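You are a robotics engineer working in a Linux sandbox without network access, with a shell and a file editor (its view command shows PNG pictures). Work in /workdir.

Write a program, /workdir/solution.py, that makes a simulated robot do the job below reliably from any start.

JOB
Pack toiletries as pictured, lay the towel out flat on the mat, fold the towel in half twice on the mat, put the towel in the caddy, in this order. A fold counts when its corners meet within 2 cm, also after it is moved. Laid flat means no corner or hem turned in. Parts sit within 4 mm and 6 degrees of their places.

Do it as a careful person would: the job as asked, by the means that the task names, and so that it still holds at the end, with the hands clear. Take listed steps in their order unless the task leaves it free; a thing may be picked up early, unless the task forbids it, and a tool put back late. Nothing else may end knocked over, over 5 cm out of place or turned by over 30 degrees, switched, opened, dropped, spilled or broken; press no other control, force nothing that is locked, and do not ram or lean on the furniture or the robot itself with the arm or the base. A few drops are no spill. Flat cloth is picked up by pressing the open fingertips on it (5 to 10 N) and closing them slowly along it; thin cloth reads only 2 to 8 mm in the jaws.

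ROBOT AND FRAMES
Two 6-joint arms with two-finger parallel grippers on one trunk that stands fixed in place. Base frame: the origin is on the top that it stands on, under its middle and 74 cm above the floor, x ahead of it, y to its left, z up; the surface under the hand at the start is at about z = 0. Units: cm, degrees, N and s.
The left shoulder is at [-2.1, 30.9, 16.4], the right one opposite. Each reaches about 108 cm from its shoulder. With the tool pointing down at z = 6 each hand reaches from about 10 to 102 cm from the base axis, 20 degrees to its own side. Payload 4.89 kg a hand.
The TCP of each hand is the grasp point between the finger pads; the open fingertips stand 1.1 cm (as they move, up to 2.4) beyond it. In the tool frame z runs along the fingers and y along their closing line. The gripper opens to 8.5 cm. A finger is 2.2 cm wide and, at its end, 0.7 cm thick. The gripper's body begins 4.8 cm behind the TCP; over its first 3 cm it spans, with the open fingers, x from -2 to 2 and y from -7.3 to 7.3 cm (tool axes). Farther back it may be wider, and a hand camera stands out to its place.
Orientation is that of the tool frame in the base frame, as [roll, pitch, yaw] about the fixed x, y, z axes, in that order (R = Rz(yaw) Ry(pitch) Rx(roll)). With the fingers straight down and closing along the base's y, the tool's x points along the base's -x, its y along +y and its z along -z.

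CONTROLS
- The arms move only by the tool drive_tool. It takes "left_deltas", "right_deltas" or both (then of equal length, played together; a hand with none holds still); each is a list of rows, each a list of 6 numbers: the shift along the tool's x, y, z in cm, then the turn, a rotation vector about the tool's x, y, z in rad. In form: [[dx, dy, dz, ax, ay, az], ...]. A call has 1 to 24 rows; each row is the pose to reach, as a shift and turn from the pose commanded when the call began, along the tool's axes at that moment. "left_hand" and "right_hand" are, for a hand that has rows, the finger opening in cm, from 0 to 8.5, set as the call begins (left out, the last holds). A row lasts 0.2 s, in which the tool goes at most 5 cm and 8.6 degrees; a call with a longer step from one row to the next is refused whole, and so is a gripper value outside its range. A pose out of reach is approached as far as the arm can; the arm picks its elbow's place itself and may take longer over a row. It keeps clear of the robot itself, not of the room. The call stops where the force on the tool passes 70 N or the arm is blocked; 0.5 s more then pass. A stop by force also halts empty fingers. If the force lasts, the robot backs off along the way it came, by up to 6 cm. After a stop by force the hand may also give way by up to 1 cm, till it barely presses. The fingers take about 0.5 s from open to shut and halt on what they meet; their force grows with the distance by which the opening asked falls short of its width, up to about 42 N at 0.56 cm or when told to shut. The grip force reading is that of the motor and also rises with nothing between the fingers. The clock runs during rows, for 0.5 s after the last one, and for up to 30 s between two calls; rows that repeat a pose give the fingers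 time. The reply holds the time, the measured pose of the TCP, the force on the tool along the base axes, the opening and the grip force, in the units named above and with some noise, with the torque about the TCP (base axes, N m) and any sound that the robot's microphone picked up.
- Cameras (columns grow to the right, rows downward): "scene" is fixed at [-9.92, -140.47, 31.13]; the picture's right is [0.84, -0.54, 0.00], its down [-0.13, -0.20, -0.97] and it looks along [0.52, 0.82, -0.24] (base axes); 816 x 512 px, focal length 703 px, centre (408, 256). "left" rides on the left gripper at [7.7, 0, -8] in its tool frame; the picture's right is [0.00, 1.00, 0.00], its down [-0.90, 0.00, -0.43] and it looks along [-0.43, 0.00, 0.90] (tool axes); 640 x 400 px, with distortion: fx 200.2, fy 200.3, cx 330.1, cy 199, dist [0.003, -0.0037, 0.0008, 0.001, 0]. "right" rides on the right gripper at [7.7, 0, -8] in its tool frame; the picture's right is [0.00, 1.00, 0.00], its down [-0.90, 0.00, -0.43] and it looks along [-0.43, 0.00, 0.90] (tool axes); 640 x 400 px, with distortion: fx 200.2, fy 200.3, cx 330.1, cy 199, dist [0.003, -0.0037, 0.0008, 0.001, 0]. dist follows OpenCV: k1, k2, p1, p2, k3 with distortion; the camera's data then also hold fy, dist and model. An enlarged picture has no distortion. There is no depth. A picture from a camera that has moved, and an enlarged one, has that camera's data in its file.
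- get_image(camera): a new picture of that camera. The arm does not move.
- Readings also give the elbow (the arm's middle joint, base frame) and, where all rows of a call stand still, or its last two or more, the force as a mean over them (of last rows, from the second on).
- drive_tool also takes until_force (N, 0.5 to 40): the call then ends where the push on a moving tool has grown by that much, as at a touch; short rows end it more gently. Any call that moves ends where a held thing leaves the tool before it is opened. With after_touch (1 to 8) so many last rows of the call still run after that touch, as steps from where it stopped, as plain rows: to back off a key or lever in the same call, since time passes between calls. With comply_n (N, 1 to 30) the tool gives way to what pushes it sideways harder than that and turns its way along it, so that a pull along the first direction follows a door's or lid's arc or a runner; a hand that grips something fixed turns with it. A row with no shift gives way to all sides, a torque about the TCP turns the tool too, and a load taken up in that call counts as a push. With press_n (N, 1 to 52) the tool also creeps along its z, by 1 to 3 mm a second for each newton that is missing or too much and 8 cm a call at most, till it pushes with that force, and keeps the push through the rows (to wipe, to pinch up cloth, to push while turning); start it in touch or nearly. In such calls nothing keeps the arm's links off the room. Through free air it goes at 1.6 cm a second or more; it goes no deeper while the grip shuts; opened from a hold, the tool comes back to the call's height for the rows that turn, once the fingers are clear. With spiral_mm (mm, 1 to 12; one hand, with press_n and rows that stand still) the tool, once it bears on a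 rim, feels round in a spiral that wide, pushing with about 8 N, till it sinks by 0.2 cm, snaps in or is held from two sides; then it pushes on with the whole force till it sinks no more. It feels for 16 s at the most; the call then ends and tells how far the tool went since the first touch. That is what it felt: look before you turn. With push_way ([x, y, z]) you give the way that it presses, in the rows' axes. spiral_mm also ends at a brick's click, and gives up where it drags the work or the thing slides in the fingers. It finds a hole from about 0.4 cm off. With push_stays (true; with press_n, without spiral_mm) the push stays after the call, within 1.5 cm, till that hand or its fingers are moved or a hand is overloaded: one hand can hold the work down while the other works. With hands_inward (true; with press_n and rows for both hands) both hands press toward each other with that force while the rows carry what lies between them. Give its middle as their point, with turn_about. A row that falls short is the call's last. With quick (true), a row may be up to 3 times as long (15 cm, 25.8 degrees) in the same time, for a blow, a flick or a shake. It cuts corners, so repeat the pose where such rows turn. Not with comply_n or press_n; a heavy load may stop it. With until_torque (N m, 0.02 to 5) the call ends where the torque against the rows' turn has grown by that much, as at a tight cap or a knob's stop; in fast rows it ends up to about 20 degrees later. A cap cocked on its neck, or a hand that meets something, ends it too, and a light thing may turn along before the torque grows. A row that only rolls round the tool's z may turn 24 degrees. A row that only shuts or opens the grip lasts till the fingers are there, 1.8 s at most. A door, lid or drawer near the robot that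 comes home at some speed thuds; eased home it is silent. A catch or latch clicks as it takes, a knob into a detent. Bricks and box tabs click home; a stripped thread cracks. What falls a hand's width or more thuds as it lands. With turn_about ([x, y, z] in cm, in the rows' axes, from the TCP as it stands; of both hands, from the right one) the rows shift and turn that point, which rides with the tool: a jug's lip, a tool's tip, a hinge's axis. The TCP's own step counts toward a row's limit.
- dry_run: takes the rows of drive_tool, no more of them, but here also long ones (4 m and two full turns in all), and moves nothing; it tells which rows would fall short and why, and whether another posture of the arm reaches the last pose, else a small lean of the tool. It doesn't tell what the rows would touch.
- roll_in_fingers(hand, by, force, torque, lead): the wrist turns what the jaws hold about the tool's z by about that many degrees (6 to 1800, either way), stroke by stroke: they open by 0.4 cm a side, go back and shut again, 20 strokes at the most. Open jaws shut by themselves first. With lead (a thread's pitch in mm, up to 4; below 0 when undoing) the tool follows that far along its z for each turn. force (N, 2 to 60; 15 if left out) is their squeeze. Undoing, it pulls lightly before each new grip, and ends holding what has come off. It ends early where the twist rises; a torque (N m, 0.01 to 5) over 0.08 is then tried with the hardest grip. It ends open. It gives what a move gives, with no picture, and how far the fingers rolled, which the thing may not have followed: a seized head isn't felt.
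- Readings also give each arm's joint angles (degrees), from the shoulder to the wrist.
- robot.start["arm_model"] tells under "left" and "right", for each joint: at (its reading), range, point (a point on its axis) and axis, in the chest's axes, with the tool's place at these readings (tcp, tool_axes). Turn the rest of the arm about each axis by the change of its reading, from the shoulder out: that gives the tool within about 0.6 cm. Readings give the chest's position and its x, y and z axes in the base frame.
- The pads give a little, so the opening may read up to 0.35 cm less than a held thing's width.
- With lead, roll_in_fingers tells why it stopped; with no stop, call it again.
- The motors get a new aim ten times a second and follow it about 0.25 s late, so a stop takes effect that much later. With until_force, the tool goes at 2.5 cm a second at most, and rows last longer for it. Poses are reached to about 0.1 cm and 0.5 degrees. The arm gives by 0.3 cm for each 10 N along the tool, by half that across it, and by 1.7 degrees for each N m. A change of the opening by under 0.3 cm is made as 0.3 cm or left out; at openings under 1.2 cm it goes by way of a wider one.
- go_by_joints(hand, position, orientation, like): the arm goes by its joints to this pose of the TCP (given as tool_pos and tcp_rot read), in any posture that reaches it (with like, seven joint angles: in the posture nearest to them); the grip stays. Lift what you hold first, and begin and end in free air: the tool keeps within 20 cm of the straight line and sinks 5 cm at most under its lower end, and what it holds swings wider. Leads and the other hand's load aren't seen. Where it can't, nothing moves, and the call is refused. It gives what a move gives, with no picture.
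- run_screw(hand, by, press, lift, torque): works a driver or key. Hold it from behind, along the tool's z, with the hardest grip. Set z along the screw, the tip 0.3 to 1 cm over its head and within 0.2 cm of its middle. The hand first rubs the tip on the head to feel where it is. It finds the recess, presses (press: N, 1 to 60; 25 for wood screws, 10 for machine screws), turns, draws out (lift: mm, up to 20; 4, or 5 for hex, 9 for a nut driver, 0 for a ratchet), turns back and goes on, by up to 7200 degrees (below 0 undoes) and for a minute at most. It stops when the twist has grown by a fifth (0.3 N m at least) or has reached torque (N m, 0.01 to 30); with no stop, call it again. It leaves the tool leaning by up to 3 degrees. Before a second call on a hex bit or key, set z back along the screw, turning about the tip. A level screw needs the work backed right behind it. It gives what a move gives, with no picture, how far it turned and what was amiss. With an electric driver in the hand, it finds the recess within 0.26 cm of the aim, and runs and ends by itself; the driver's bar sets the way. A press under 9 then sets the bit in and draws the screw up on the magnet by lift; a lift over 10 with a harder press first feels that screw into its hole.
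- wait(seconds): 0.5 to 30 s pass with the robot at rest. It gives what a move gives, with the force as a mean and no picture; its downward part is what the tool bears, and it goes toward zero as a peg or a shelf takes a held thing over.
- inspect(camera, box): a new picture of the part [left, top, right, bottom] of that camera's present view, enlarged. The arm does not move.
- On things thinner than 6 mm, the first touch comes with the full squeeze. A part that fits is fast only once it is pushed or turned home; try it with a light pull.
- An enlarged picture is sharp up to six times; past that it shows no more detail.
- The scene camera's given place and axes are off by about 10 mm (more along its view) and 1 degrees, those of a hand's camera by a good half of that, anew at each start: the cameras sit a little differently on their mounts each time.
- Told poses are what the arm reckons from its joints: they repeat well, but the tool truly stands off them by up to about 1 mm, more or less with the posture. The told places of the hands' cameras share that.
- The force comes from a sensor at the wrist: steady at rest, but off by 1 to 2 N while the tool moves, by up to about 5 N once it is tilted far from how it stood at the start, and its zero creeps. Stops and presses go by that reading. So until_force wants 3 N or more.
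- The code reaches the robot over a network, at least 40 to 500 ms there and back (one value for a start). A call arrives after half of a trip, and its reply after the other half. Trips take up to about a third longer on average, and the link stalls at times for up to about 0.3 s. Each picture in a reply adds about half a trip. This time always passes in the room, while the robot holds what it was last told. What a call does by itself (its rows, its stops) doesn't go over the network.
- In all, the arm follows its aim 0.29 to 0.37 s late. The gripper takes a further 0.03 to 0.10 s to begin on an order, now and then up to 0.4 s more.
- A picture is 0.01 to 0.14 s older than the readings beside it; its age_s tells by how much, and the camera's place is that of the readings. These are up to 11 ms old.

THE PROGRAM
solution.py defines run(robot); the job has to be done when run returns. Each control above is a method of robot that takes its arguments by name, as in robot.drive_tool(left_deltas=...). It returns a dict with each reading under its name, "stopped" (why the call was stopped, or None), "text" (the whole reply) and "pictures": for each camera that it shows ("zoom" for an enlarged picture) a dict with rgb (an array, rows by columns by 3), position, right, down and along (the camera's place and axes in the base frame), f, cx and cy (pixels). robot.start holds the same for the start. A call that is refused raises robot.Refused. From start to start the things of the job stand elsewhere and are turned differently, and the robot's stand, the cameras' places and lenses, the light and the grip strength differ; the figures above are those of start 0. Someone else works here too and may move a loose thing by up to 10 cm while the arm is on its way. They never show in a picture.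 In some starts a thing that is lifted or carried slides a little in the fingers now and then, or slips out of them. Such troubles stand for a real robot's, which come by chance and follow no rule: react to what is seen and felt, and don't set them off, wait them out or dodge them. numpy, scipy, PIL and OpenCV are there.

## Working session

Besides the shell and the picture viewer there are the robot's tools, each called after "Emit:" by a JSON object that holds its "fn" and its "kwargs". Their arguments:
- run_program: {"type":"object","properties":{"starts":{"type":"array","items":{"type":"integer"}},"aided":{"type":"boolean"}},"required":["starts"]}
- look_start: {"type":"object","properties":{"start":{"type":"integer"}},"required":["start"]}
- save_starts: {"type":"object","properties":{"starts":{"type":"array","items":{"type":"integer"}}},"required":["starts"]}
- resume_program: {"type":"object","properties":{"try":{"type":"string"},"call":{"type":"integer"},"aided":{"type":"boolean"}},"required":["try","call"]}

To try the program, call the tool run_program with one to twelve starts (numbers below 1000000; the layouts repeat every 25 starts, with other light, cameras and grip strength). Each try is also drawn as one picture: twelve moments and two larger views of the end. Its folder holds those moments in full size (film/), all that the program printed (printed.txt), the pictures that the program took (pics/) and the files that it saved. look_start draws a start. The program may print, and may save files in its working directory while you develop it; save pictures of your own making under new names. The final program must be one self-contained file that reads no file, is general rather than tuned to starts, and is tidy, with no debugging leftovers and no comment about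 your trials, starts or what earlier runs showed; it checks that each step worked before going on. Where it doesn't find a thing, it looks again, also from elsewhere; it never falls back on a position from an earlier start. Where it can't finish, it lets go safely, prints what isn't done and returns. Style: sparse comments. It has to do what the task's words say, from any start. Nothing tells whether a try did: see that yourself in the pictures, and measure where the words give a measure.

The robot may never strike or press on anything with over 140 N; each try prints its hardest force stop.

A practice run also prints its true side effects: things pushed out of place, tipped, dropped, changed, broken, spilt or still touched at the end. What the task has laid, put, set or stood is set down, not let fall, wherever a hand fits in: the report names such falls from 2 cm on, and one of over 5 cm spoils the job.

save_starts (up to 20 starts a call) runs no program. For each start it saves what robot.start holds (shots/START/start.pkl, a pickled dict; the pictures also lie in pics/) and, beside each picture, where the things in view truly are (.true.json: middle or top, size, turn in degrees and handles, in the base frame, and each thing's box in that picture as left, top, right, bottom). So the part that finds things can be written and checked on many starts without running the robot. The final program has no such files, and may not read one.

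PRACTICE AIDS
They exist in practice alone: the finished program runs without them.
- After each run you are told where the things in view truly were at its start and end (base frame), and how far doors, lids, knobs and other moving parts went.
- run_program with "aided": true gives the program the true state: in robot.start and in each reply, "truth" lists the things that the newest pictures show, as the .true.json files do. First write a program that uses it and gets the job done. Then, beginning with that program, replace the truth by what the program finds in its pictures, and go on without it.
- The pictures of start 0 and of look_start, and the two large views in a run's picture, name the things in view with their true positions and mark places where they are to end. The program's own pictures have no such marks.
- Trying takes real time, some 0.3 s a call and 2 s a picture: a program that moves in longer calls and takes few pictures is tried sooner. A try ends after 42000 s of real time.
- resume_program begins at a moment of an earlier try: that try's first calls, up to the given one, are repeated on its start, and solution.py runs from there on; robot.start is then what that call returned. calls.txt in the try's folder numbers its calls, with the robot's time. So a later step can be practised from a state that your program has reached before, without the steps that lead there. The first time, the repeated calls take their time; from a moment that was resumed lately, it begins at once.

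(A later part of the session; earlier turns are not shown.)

View /workdir/tmp/m.jpg

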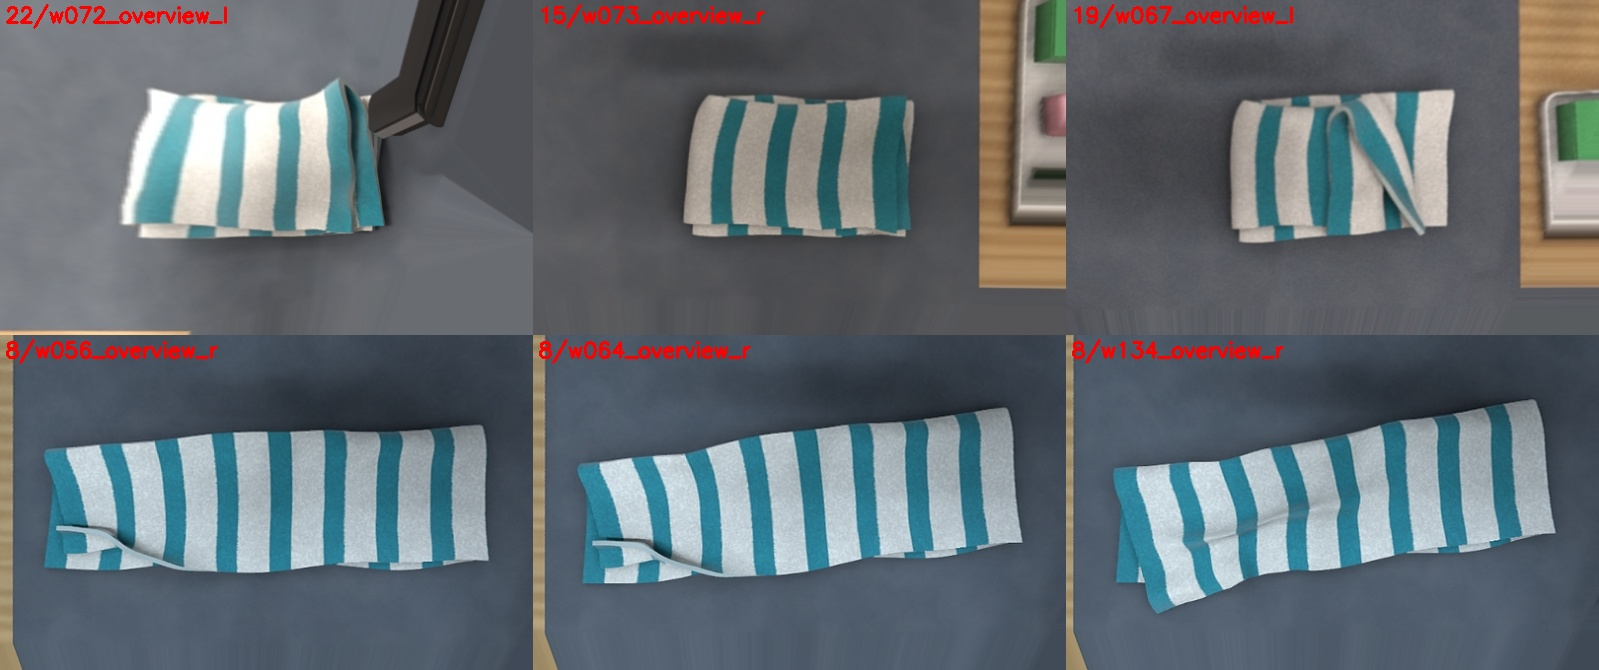

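```bash
cd /workdir && wc -l src/*.py && cat src/a_core.py
```

```text
  236 src/a_core.py
  222 src/b_vision.py
  347 src/c_pack.py
  350 src/d_towel.py
    5 src/e_run.py
   53 src/z_dev.py
 1213 total
"""Packs the toiletries, lays the towel on the mat, folds it twice and puts it in the caddy.

Lengths are in cm and angles in degrees. A pose is a 4 x 4 matrix in the base frame.
"""
from dataclasses import dataclass

import cv2
import numpy as np
from numpy.linalg import inv, norm
from scipy.ndimage import gaussian_filter1d, map_coordinates
from scipy.spatial import ConvexHull
from scipy.spatial.transform import Rotation


class Unfinished(Exception):
    """A step of the job can't be brought to its end."""


class Setback(Exception):
    """One attempt at a step went wrong; the step may be tried again."""


def expect(condition):
    if not condition:
        raise Setback


# ---------------------------------------------------------------- geometry

DOWN = np.diag([-1.0, 1.0, -1.0, 1.0])
CAMERA_OFFSET = 7.7


def frame(x=0.0, y=0.0, z=0.0, yaw=0.0, pitch=0.0, roll=0.0):
    pose = np.eye(4)
    pose[:3, :3] = Rotation.from_euler("xyz", [roll, pitch, yaw], degrees=True).as_matrix()
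    pose[:3, 3] = x, y, z
    return pose


def tool(x, y, z, yaw=0.0):
    """Fingers down; at yaw 0 they close along y and the camera is on the robot's side."""
    return frame(x, y, z, yaw) @ DOWN


def spot(pose):
    return pose[:3, 3].copy()


def bearing(vector):
    return np.degrees(np.arctan2(vector[1], vector[0]))


def heading(pose):
    return wrap(bearing(pose[:, 1]) - 90)


def wrap(angle, period=360):
    return (angle + period / 2) % period - period / 2


def unit(vector):
    return np.asarray(vector) / (norm(vector, axis=-1, keepdims=True) + 1e-12)


def shifted(pose, x=0.0, y=0.0, z=0.0):
    return frame(x, y, z) @ pose


def at_height(pose, z):
    return shifted(pose, z=z - pose[2, 3])


def turned(pose, turn):
    """The pose turned in its place by a rotation vector in base axes."""
    pose = pose.copy()
    pose[:3, :3] = Rotation.from_rotvec(turn, degrees=True).as_matrix() @ pose[:3, :3]
    return pose


def offset(values):
    return turned(frame(*values[:3]), values[3:6])


def turn_between(a, b):
    return Rotation.from_matrix(b[:3, :3] @ a[:3, :3].T).as_rotvec(degrees=True)


def nearest_turn(pose, yaw):
    """Of a pose and its half turn, the one that heads nearer to this yaw."""
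    return pose if abs(wrap(heading(pose) - yaw)) <= 90 else pose @ frame(yaw=180)


def tilt(pose):
    return np.degrees(np.arccos(np.clip(pose[2, 2], -1, 1)))


def apart(a, b):
    return norm(spot(a) - spot(b))


def apply(pose, points):
    return np.asarray(points) @ pose[:3, :3].T + pose[:3, 3]


def line(a, b, step=4.0):
    shift, turn = spot(b) - spot(a), turn_between(a, b)
    rows = int(max(norm(shift) / step, norm(turn) / 7.5)) + 1
    return [turned(shifted(a, *shift * k), turn * k) for k in np.arange(1, rows + 1) / rows]


def block(length, width, bottom, top, corner=0.0, edge=0.0):
    """Points that span a box with rounded upright corners and rounded level edges."""
    points = []
    for lean in np.radians([0, 30, 60, 90] if edge else [0]):
        radius, inset = corner - edge * (1 - np.cos(lean)), edge * (1 - np.sin(lean))
        for angle in np.radians(np.arange(0, 91, 15) if corner else [0]):
            x = length / 2 - corner + radius * np.cos(angle)
            y = width / 2 - corner + radius * np.sin(angle)
            points += [(i * x, j * y, z) for i in (-1, 1) for j in (-1, 1)
                       for z in (bottom + inset, top - inset)]
    return np.array(points)


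def tip_reach(opening):
    """How far the fingertips stand beyond the TCP."""
    return 2.4 - 0.018 * opening ** 2


def hand_shape(opening):
    """Convex pieces of the gripper in the tool frame."""
    tip, inner = tip_reach(opening), opening / 2
    pad = [(x, y, z) for x in (-1.1, 1.1)
           for y, z in ((inner, tip), (inner + 0.7, tip), (inner, tip - 3.8), (inner + 2, tip - 3.8))]
    link = [(x, y, z) for x in (-1.9, 1.9)
            for y, z in ((inner + 0.3, tip - 3.8), (inner + 3, tip - 4.5), (inner + 3, -7.5), (0, -7))]
    palm = block(7.5, 7.5, -15, -6.5, 3.7)
    return [np.array(piece) * (1, side, 1) for piece in (pad, link) for side in (-1, 1)] + [
        np.vstack([palm, block(4, 6, -5, -4.8)])]


# ---------------------------------------------------------------- motion

class Rig:
    """The robot, its two arms and their latest readings."""

    def __init__(self, robot):
        self.robot = robot
        self.readings = dict(robot.start)
        self.left, self.right = Arm(self, "left", 1), Arm(self, "right", -1)
        self.clicks = 0

    def drive(self, paths, opening=None, **options):
        """Plays each arm's list of poses, all together; tells whether they ran to their end."""
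        rows = max(map(len, paths.values()))
        paths = {arm: [arm.pose] + path + path[-1:] * (rows - len(path)) for arm, path in paths.items()}
        for first in range(0, rows, 24):
            call = dict(options)
            for arm, path in paths.items():
                steps = inv(path[first]) @ np.array(path[first + 1:first + 25])
                turns = Rotation.from_matrix(steps[:, :3, :3]).as_rotvec()
                call[f"{arm.name}_deltas"] = np.hstack([steps[:, :3, 3], turns]).round(5).tolist()
                if opening is not None and first == 0:
                    call[f"{arm.name}_hand"] = float(opening)
            self.readings = self.robot.drive_tool(**call)
            self.clicks += "snap" in str(self.readings.get("heard"))
            if self.readings["stopped"]:
                return False
        return True


class Arm:
    NEAREST = 26.0

    def __init__(self, rig, name, side):
        self.rig, self.name, self.side = rig, name, side
        self.foot = np.array([6.0, 42.0 * side])
        self.mount = np.eye(4)

    def reading(self, key):
        return self.rig.readings[f"{self.name}_{key}"]

    @property
    def pose(self):
        return frame(*self.reading("tool_pos"), *self.reading("tcp_rot")[::-1])

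    @property
    def opening(self):
        return self.reading("opening")

    def path(self, *poses, step=4.0):
        ends = [self.pose, *poses]
        return [pose for a, b in zip(ends, poses) for pose in line(a, b, step)]

    def move(self, *poses, step=4.0, **options):
        return self.rig.drive({self: self.path(*poses, poses[-1], step=step)}, **options)

    def stay(self, rows=1, **options):
        return self.rig.drive({self: [self.pose] * rows}, **options)

    def rise(self, by, **options):
        """Backs off upward. After a press the aim lies deeper than the hand, so this comes first."""
        return self.move(shifted(self.pose, z=by), **options)

    def route(self, goal, height):
        """A path up to a free height, around the arm's own foot and down to the goal."""
        start = self.pose
        ends = [at_height(pose, max(height, pose[2, 3])) for pose in (start, goal)]
        keep = min(29, *(norm(pose[:2, 3] - self.foot) for pose in ends))
        middle = []
        for pose in line(*ends, 3.8):
            outward = pose[:2, 3] - self.foot
            middle.append(shifted(pose, *unit(outward) * max(0, keep - norm(outward))))
        return self.path(ends[0], *middle, goal, step=4.6) + [goal]

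    def travel(self, goal, height=14.5, **options):
        if not self.rig.drive({self: self.route(goal, height)}, **options):
            raise Unfinished(f"the {self.name} arm was stopped on its way")

    def within_reach(self, pose):
        """Close to its own foot the arm gets down only with the wrist leaning outward."""
        outward = pose[:2, 3] - self.foot
        lean = np.clip(3 * (self.NEAREST - norm(outward)), 0, 30)
        return turned(pose, lean * unit([-outward[1], outward[0], 0]))

    def look(self, at=None):
        """A picture of the hand's camera: its whole view, or the part around a point."""
        box = [0, 0, 640, 400]
        if at is not None:
            x, y, z = apply(inv(self.pose @ frame(CAMERA_OFFSET, 0, -8, pitch=-25.6)), at)
            left = int(np.clip(110 + 200 * y / z, 0, 200))
            top = int(np.clip(62 - 200 * x / z, 0, 125))
            box = [left, top, left + 440, top + 275]
        return View(self, self.rig.robot.inspect(camera=self.name, box=box)["pictures"]["zoom"])
```

```bash
cd /workdir && cat src/d_towel.py
```

```text
# ---------------------------------------------------------------- the towel

CORNERS = np.array([(-1, 1), (-1, -1), (1, -1), (1, 1)])


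class Towel:
    """The towel as one picture shows it. Places are (x, y) in a frame that lies on the table."""

    def __init__(self, view, base, level=0.5):
        self.view, self.base, self.level = view, base, level
        self.area = self.patch()
        contours, _ = cv2.findContours(self.area, cv2.RETR_EXTERNAL, cv2.CHAIN_APPROX_NONE)
        expect(contours)
        self.pixels = np.vstack(contours)[:, 0]

    def patch(self):
        """The teal stripes and the white between them, which is brighter and warmer than the mat."""
        view = self.view
        teal = view.mask(TEAL) & view.silhouette([block(56, 90, 0, 0)], frame(30.5, self.base[1, 3] + 8))
        away = cv2.distanceTransform(1 - teal, cv2.DIST_L2, 3)
        whiteness = cv2.GaussianBlur(view.log @ np.float32([2, 1, -2]), (0, 0), 0.8)
        plain = view.neutral & (view.hand == 0) & (away > 3)
        expect((plain & (away < 12)).sum() > 100)
        bright = np.percentile(whiteness[plain & (away < 12)], 85)
        dark = np.percentile(whiteness[plain & (away < 70)], 25)
        white = view.neutral & (whiteness > bright - np.clip(0.55 * (bright - dark), 0.3, 0.7))
        blend = (away < 5) & (abs(wrap(view.hue - TEAL.hue)) < TEAL.spread) & (view.saturation > 0.28)
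        mask = cv2.morphologyEx(teal | (white | blend) & (view.hand == 0), cv2.MORPH_CLOSE, np.ones((7, 7)))
        count, labels = cv2.connectedComponents(cv2.morphologyEx(mask, cv2.MORPH_OPEN, np.ones((3, 3))))
        shares = np.bincount(labels[teal > 0], minlength=count)
        return ((labels > 0) & (shares[labels] > 0.1 * teal.sum())).astype(np.uint8)

    def centred(self):
        """The same in the towel's own frame, at the height that its folds give it."""
        self.level = (0.5, 1.0, 1.8)[self.folds]
        corners = self.corners
        self.base = self.base @ frame(*corners.mean(0), 0, bearing(CORNERS[:, 1] @ corners) - 90)
        return self

    def outline(self, level=None):
        return apply(inv(self.base), self.view.ground(self.pixels, level or self.level))[:, :2]

    def corner(self, ahead, left):
        points = self.outline()
        return points[np.argmax(points @ (ahead, left))]

    @property
    def corners(self):
        return np.array([self.corner(*signs) for signs in CORNERS])

    @property
    def ends(self):
        return norm(self.corners[[0, 1]] - self.corners[[3, 2]], axis=1)

    @property
    def edges(self):
        return norm(self.corners[[0, 3]] - self.corners[[1, 2]], axis=1)

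    @property
    def folds(self):
        return 0 if self.ends.max() > 20 else 1 if self.edges.max() > 35 else 2

    def span(self, signs, axis, level):
        """From a corner along an axis to the crease, just inside the towel's edge."""
        inward = (self.corner(*signs) - self.outline(level)) * signs
        return inward[abs(inward[:, 1 - axis] - 4) < 2, axis].max(initial=0)

    def is_smooth(self):
        """The stripes' edges run straight across, unless a hem is turned in."""
        grid = np.stack(np.meshgrid(np.arange(-20, 20, 0.1), np.arange(-28, 28, 0.1), [self.level], indexing="ij"), -1)
        grid = apply(self.base, grid[:, :, 0])
        inner = cv2.erode(self.view.sample(self.area, grid), np.ones((31, 31))) > 0
        stripes = self.view.sample(self.view.log[..., 1] - self.view.log[..., 0], grid)
        across, along = np.abs(np.gradient(cv2.GaussianBlur(stripes, (0, 0), 1.5)))
        edges = inner & (np.hypot(across, along) > 0.04)
        note("jog", 100 * (edges & (across > along)).sum() / (1 + edges.sum()))
        return (edges & (across > along)).sum() < 0.02 * edges.sum()


def arc(start, end, height):
    """Points along a half ellipse."""
    angles = np.linspace(0, np.pi, 21)[1:, None]
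    return start + np.subtract(end, start) * (1 - np.cos(angles)) / 2 + np.sin(angles) * (0, 0, height)


class Folder:
    """Lays the towel on the mat, folds it twice and puts it in the caddy.

    Points are those of the fingertips, in the frame that the towel had at the last overview.
    """

    def __init__(self, rig, packer):
        self.rig, self.packer = rig, packer
        self.mat = self.towel = self.near = self.far = None

    def run(self):
        self.find_mat()
        for turn in range(14):
            try:
                if self.advance(self.overview(), turn):
                    return
            except Setback:
                note("SETBACK", where())
                self.let_go()
        raise Unfinished("the towel would not lie as it should")

    def advance(self, towel, turn):
        """Takes the step that the towel's state calls for; tells whether it is in the caddy."""
        ends, edges = towel.ends, towel.edges
        note("sides", ends, edges, inv(self.mat) @ towel.base)
        if towel.folds == 0:
            note("STAGE flat")
            if self.slide_to(3, 1.8, 3):
                pass
            elif ends.min() > 26.3 and edges.min() > 42.3 and towel.is_smooth():
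                self.fold_once()
            else:
                self.smooth()
        elif towel.folds == 1:
            note("STAGE once")
            if self.slide_to(-1.5, 3.5, 5):
                pass
            elif not towel.is_smooth():
                self.turn_hem_out(towel.corners, 3 * (turn % 2))
            elif ends.max() < 15 and edges.max() < 46.3:
                self.fold_twice()
            else:
                raise Unfinished("the corners of the first fold don't meet")
        else:
            note("STAGE twice")
            if not towel.is_smooth():
                self.turn_end_out(towel.corner(-1, -1))
            elif ends.max() < 17 and edges.max() < 25:
                return self.stow()
            else:
                raise Unfinished("the corners of the second fold don't meet")
        return False

    # finding

    def find_mat(self):
        """Finds the mat with the right hand's camera and calibrates the left hand's camera on it."""
        left, right = self.rig.left, self.rig.right
        for y in (min(self.packer.caddy[1, 3] + 55, 5), -30, 0, -55):
            right.travel(tool(40, y, 32), 22, opening=8.5)
            views = [right.look()]
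            for rough, sighting in views[0].candidates(MAT):
                pose = fit([sighting], nearest_turn(rough @ frame(yaw=90), 0), ON_LEVEL)
                if sighting.agreement(pose) > 0.8 and sighting.misfit(pose) < 2:
                    self.mat = pose
            if self.mat is not None:
                break
        else:
            raise Unfinished("the mat was not found")
        y = self.mat[1, 3]
        note("mat", self.mat)
        self.park(right)
        for pose in (tool(42, y + 20, 16, -90), tool(41, y + 4, 26), tool(42, y + 2, 22, 70)):
            left.travel(pose, 26)
            views.append(left.look())
        found, gap = calibrate(left, views, {MAT: self.mat})
        note("left calibrated", gap, found[MAT], spot(left.mount), turn_between(np.eye(4), left.mount))
        self.near, self.far = (left, right) if y > 2 else (right, left)

    def park(self, arm):
        y = self.mat[1, 3]
        arm.travel(tool(36, max(y + 50, 45), 32) if arm.side > 0 else tool(40, min(y - 45, -45), 28), 26)

    def overview(self):
        self.park(self.far)
        self.near.travel(self.mat @ tool(3, 4, 28), 22, opening=8.5)
        self.towel = Towel(self.near.look(apply(self.mat, (0, 4, 0))), self.mat).centred()
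        return self.towel

    def look(self, arm):
        return Towel(arm.look(), self.towel.base, self.towel.level)

    def look_closely(self, arm, signs):
        """A corner's place as seen from where the hand is; it must lie where the overview showed it."""
        corner = self.look(arm).corner(*signs)
        note("closely", corner, corner - self.towel.corner(*signs))
        expect(norm(corner - self.towel.corner(*signs)) < 1.5)
        return corner

    # moving

    def tips(self, arm, point, turn, opening):
        """With a turn of 90 the jaws close along x and the camera is on the inner side."""
        return arm.within_reach(self.towel.base @ tool(*point, -turn * arm.side)) @ frame(z=-tip_reach(opening))

    def approach(self, points, turn, opening):
        for arm in (self.near, self.far):
            if arm in points:
                arm.travel(self.tips(arm, points[arm], turn, opening), 22, opening=opening)

    def move(self, ways, turn, opening, step=4.0):
        """Moves the fingertips of each hand through its points, all hands together."""
        poses = {arm: [self.tips(arm, point, turn, opening) for point in way] for arm, way in ways.items()}
        paths = {arm: arm.path(*way, way[-1], step=step) for arm, way in poses.items()}
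        expect(self.rig.drive(paths, opening=opening or None))

    def touch(self, places, level, turn, opening):
        self.move({arm: [(*place, level + 4), (*place, level + 1.2)] for arm, place in places.items()}, turn, opening, 3)
        for arm in places:
            arm.move(shifted(arm.pose, z=-3), step=0.4, until_force=3.5)

    def lift(self, arms, by):
        return self.rig.drive({arm: arm.path(*[shifted(arm.pose, z=by)] * 2) for arm in arms})

    def pinch(self, places, layers, turn, opening):
        """Presses the open fingertips on the cloth and closes them along it."""
        self.touch(places, 0.5 * layers, turn, opening)
        self.rig.drive({arm: [arm.pose] * 2 for arm in places}, opening=0, press_n=7)
        self.lift(places, 0.6)
        expect(all(arm.opening > 0.29 * layers for arm in places))

    def let_go(self):
        arms = (self.near, self.far)
        self.rig.drive({arm: [arm.pose] for arm in arms}, opening=4.5)
        self.lift(arms, 4)

    # laying out

    def slide_to(self, ahead, slack, skew):
        """Unless the towel lies about there on the mat, both hands draw it there under their fingertips."""
        goal = self.mat @ frame(ahead, 0.5)
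        shift = goal @ inv(self.towel.base)
        if apart(goal, self.towel.base) < slack and abs(heading(shift)) < skew:
            return False
        places = {self.rig.left: (0, 7), self.rig.right: (0, -19.5)}
        self.approach({arm: (*place, 6) for arm, place in places.items()}, 90, 7)
        self.touch(places, self.towel.level, 90, 7)
        self.rig.drive({arm: arm.path(*[shift @ arm.pose] * 2, step=1.2) for arm in places}, press_n=5)
        self.lift(places, 5)
        return True

    def smooth(self):
        """Strokes from the middle out past the corners, just above the cloth."""
        arms = (self.near, self.far)
        self.approach({arm: (0, 11 * arm.side, 6) for arm in arms}, 0, 1.5)
        for ahead in (-1, 1):
            stroke = np.array([(3, 11, 4), (3, 11, 0.9), (14, 22, 0.9), (14, 22, 4)])
            self.move({arm: stroke * (ahead * arm.side, arm.side, 1) for arm in arms}, 0, 1.5, 1.5)

    # folding

    def fold_once(self):
        """Both hands bring the far corners onto the near ones, a little to the right of them:
        the second fold shifts the inner layers back."""
        towel, arms = self.towel, (self.near, self.far)
        self.approach({arm: (*towel.corner(1, arm.side) - (6, 7 * arm.side), 5) for arm in arms}, 90, 4.8)
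        grips = {arm: self.look_closely(arm, (1, arm.side)) - (2.75, 2.4 * arm.side) for arm in arms}
        self.pinch(grips, 1, 90, 4.8)
        holds = {self.rig.left: (6.6, -3.2), self.rig.right: (6.95, 1.35)}

        def aim(arm, hand):
            held = self.look(arm)
            corner, span = held.corner(-1, arm.side), held.span((-1, arm.side), 0, 1.2)
            note("WIDTH", arm.name[0], hand - corner, span)
            goal = corner + holds[arm]
            return corner, goal + (0.6 * (hand[0] - 2 * (span - 13.5) - goal[0]), 0)

        ends = {arm: towel.corner(-1, arm.side) + holds[arm] + (2, 0) for arm in arms}
        corners = self.bring_over(grips, ends, aim, 90, (0.8, 3.1, 6))
        self.let_go()
        self.turn_hem_out([corners[self.rig.left], corners[self.rig.right]])

    def fold_twice(self):
        """One hand brings the left end onto the right one."""
        towel, arm = self.towel, self.near
        self.approach({arm: (*towel.corner(-1, 1) + (7, -4.2), 6)}, 0, 5)
        grip = self.look_closely(arm, (-1, 1)) + (6.9, -4.1)
        self.pinch({arm: grip}, 2, 0, 5)

        def aim(arm, hand):
            held = self.look(arm)
            corner, span = held.corner(-1, -1), held.span((-1, -1), 1, 1.6)
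            note("WIDTH", hand - corner, span)
            goal = corner + (6.7, 9.1)
            return corner, goal + (0, 0.5 * (hand[1] - 2 * (span - 23.2) - goal[1]))

        self.bring_over({arm: grip}, {arm: towel.corner(-1, -1) + (6.7, 11)}, aim, 0, (1.2, 5.1, 9))
        x, y, _ = spot(inv(towel.base) @ arm.pose)
        LEAN, Z = (55, 5.1) if start_id(SPY) % 2 else (65, 4.6)
        poses = [towel.base @ frame(x, y - back, z, roll=LEAN) @ tool(0, 0, tip_reach(0))
                 for back, z in ((2.8, Z), (7, Z + 0.5), (10, Z + 3))]
        expect(arm.move(poses[0], step=1))
        arm.stay(opening=4.5)
        arm.move(*poses[1:], step=1)

    def bring_over(self, grips, ends, aim, turn, heights):
        """Swings the held edge over, swings again till the crease lies right, and lets go.

        aim tells, for a hand at a place, the corner that it goes to and where the hand should be.
        """
        low, high, bow = heights
        ways = {arm: arc((*grips[arm], low), (*end, high), bow) for arm, end in ends.items()}
        self.move(ways, turn, 0)
        for _ in range(3):
            aims = {arm: aim(arm, way[-1, :2]) for arm, way in ways.items()}
            shifts = {arm: np.append(aims[arm][1] - way[-1, :2], 0) for arm, way in ways.items()}
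            if not 0.35 < max(map(norm, shifts.values())) < 5:
                break
            self.move({arm: [*way[:-8:-1], *way[-7:] + shifts[arm]] for arm, way in ways.items()}, turn, 0)
            ways = {arm: way + shifts[arm] for arm, way in ways.items()}
        return {arm: corner for arm, (corner, _) in aims.items()}

    def turn_hem_out(self, corners, inset=0):
        """A hem that was pinched from above falls back on the fold; the fingers catch its edge and lift it over."""
        stroke = [(11.3, 7), (11.3, 2.3), (10.3, 1.5), (6.8, 1.5), (5.5, 2.4), (4, 2.9), (0.5, 2.9), (0.5, 6)]
        starts = {self.rig.left: corners[0] - (0, 7.7 + inset), self.rig.right: corners[1] + (0, 6.5 + inset)}
        self.rake({arm: [(x + ahead, y, z) for ahead, z in stroke] for arm, (x, y) in starts.items()}, 0, 8)

    def turn_end_out(self, corner):
        stroke = [(17, 8), (15.5, 3), (9, 2.8), (6.5, 3.8), (3, 4), (3, 8)]
        self.rake({self.near: [(*corner + (6.5, left), z) for left, z in stroke]}, 90, 5.5)

    def rake(self, ways, turn, opening):
        if any(arm.pose[2, 3] > 16 for arm in ways):
            self.approach({arm: way[0] for arm, way in ways.items()}, turn, opening)
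        self.move({arm: way[:1] for arm, way in ways.items()}, turn, opening)
        self.move(ways, turn, opening, 0.9)

    # stowing

    def stow(self):
        """Carries the towel by its open end and lays it, crease first, along the caddy's bay."""
        arm = self.rig.right
        self.park(self.rig.left)
        self.approach({arm: (*self.towel.corner(-1, -1) + (8, 6), 7)}, 0, 7)
        x, y = self.look_closely(arm, (-1, -1)) + (6.8, 5.8)
        self.pinch({arm: (x, y)}, 4, 0, 7)
        self.move({arm: [(x, y + 1, 6), (x, y + 12, 22)]}, 0, 0, 2.5)
        note("STAGE hang")
        arm.travel(tool(40, self.packer.caddy[1, 3] + 22, 24))
        self.packer.follow_caddy(arm.look())

        def over_bay(x, z, lean):
            return self.packer.caddy @ frame(x, -1, z, 0, lean) @ tool(0, 0, tip_reach(0), -90)

        arm.travel(over_bay(1, 20, -20), 24)
        expect(arm.move(over_bay(2.5, 18, -25), over_bay(2.5, 15, -25), over_bay(-0.5, 12, -25),
                        over_bay(-4.7, 9, 10), step=1.3))
        arm.stay(2, opening=8.5)
        arm.travel(over_bay(-4, 14, 0))
        arm.look()
        note("STAGE stowed")
        return True
```

```bash
cd /workdir && cat src/e_run.py; cat tmp/x13.py; cat build.sh; cat tmp/x7.py; cat src/z_dev.py
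```

```text
def run(robot):
    rig = Rig(robot)
    rig.drive({arm: arm.path(tool(*arm.pose[:2, 3], 38)) for arm in (rig.left, rig.right)})
    rig.left.travel(tool(36, 55, 40))
    Packer(rig.right).run()
def stow(self):
    dx, dy, o = 4.8, 5.8, 7; press = (4, 7, 11)[start_id(SPY) % 3]; REL(f'before {press}', False)
    arm = self.rig.right
    self.park(self.rig.left)
    self.approach({arm: (*self.towel.corner(-1, -1) + (7, 6), 7)}, 0, o)
    x, y = self.look_closely(arm, (-1, -1)) + (dx, dy)
    self.touch({arm: (x, y)}, 2, 0, o); h = spot(arm.pose) - TW()[1]
    arm.stay(2, opening=0, press_n=press); self.lift([arm], 0.6); REL(f'pinched {arm.opening} at {h[:2].round(1)}', False)
    self.move({arm: [(x, y + 1, 6), (x, y + 12, 22)]}, 0, 0, 2.5)
    arm.travel(tool(40, self.packer.caddy[1, 3] + 22, 24))
    self.packer.follow_caddy(arm.look()); REL(f'hang {arm.opening}', False)
    B = lambda x, z, lean: self.packer.caddy @ frame(x, 6.2 - dx, z, -5, lean) @ tool(0, 0, tip_reach(0), -90)
    arm.travel(B(1, 21, -20), 24)
    expect(arm.move(B(1.8, 19, -25), B(1.8, 15.5, -25), B(-1.2, 12, -25), B(-8, 8.5, 35), B(-9.5, 6.5, 40), B(-7.5, 3.7, 25), B(-6.7, 2.7, 5), step=1.2))
    arm.stay(2, opening=8.5); arm.rise(6)
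    pat(self, -8, 0.5, 5, 5)
    arm.travel(self.packer.caddy @ tool(-4, -1, 16.4, -90), opening=8.5)
    arm.look(); REL('end')
    return True
Folder.stow = stow
#!/bin/bash
# build.sh [extra.py]: dev build;  build.sh final: without notes and harness
cd /workdir
if [ "$1" = final ]; then cat src/[a-e]_*.py | grep -v '^ *note(' > solution.py; else cat src/[a-e]_*.py src/z_dev.py $1 > solution.py; fi
python3 -m py_compile solution.py; python3 -m pyflakes solution.py 2>/dev/null
def dev_run(robot):
    note('start', start_id(robot))
    rig = Rig(robot)
    rig.drive({arm: arm.path(tool(*arm.pose[:2, 3], 38)) for arm in (rig.left, rig.right)})
    rig.left.travel(tool(36, 55, 40))
    p = Packer(rig.right); p.find_caddy()
    try: Folder(rig, p).run()
    except Unfinished as e: note('material UNFINISHED', e)


# ================================================================ dev harness
import pickle, sys, traceback
np.set_printoptions(precision=2, suppress=True, linewidth=250)
_log = open('log.txt', 'w')
def _fmt(a):
    if isinstance(a, np.ndarray) and a.shape == (4, 4): return f'{np.r_[spot(a), heading(a)]}'
    if isinstance(a, (float, np.floating)): return f'{a:.2f}'
    return str(a).replace('\n', '')
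def note(*a): print('  #', *map(_fmt, a), file=_log, flush=True)
def where(): return [f'{f.name}:{f.line[:50]}' for f in traceback.extract_tb(sys.exc_info()[2]) if f.name != 'expect'][-1]
_WATCH = ('caddy', 'soap dish', 'pink soap', 'soap dish lid', 'travel shampoo', 'shampoo cap', 'towel', 'white toiletry tray', 'caddy leaflet', 'mosquito trap', 'emergency lantern', 'charging chart')
class _Spy:
    def __init__(s, robot): s._r = robot; s.start = robot.start; s.Refused = robot.Refused; s.n = 0; s.T = {}; s.truth = robot.start.get('truth'); s.all = {}
    def __getattr__(s, name):
        f = getattr(s._r, name)
        def call(**kw):
            rep = f(**kw); s.n += 1; s.last = rep
            who = [fr.name for fr in traceback.extract_stack()[:-1] if fr.name not in ('drive', 'move', 'stay', 'travel', '_look', 'look', '<listcomp>', '<dictcomp>')][-1]
            if name == 'drive_tool':
                for h in ('left', 'right'):
                    if h + '_deltas' in kw:
                        o = {k: round(v, 1) for k, v in kw.items() if isinstance(v, (int, float))}
                        snd = [l for l in rep['text'].split('\n') if not l.startswith(('left_', 'right_', 'time_s', 'chest', 'stopped in', 'left joints', 'right joints', 'truth'))]
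                        print(f"{s.n} {who} {h[0]} t={rep['time_s']} p={rep[h+'_tool_pos']} r={rep[h+'_tcp_rot']} F={rep[h+'_contact_force']} o={rep[h+'_opening']} g={rep[h+'_grip_force']} {o or ''} {'STOP ' + rep['stopped'].replace('the force on the tool changed by as much as was asked; the', 'touch' + ' ' * 200)[11:150].strip() if rep['stopped'] else ''} {snd or ''}", file=_log, flush=True)
            if rep.get('truth'):
                s.truth = rep['truth']
                for t in s.truth:
                    if t['name'] in _WATCH and 'centre' in t:
                        s.all[t['name']] = t
                        v = np.r_[t['centre'], t['yaw'] / 10, t['tilt'] / 10] if 'yaw' in t else np.r_[np.ravel(t['own_corners']), t['top_z']] / 3
                        if t['name'] not in s.T or abs(v - s.T[t['name']]).max() > .05:
                            s.T[t['name']] = v
                            print('      =', t['name'], *((t['centre'], t['yaw'], t['tilt']) if 'yaw' in t else (t['own_corners'], t['top_z'], t['lies_open'])), file=_log, flush=True)
            s.who = who
            return rep
        return call
_plain_look = Arm.look
def _look(self, *a, **k):
    v = _plain_look(self, *a, **k); s = self.rig.robot
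    name = f'w{s.n:03d}_{s.who}_{self.name[0]}'
    print(name, file=_log, flush=True)
    pickle.dump(dict(pic=s.last['pictures']['zoom'], truth=list(s.all.values()), mount=self.mount, st={k: x for k, x in self.rig.readings.items() if k not in ('pictures', 'truth')}), open(name + '.pkl', 'wb'))
    return v
Arm.look = _look
_plain_run = run
def run(robot):
    global SPY
    SPY = _Spy(robot)
    try: (globals().get('dev_run') or _plain_run)(SPY)
    except Exception:
        print(traceback.format_exc(), file=_log, flush=True); raise
```

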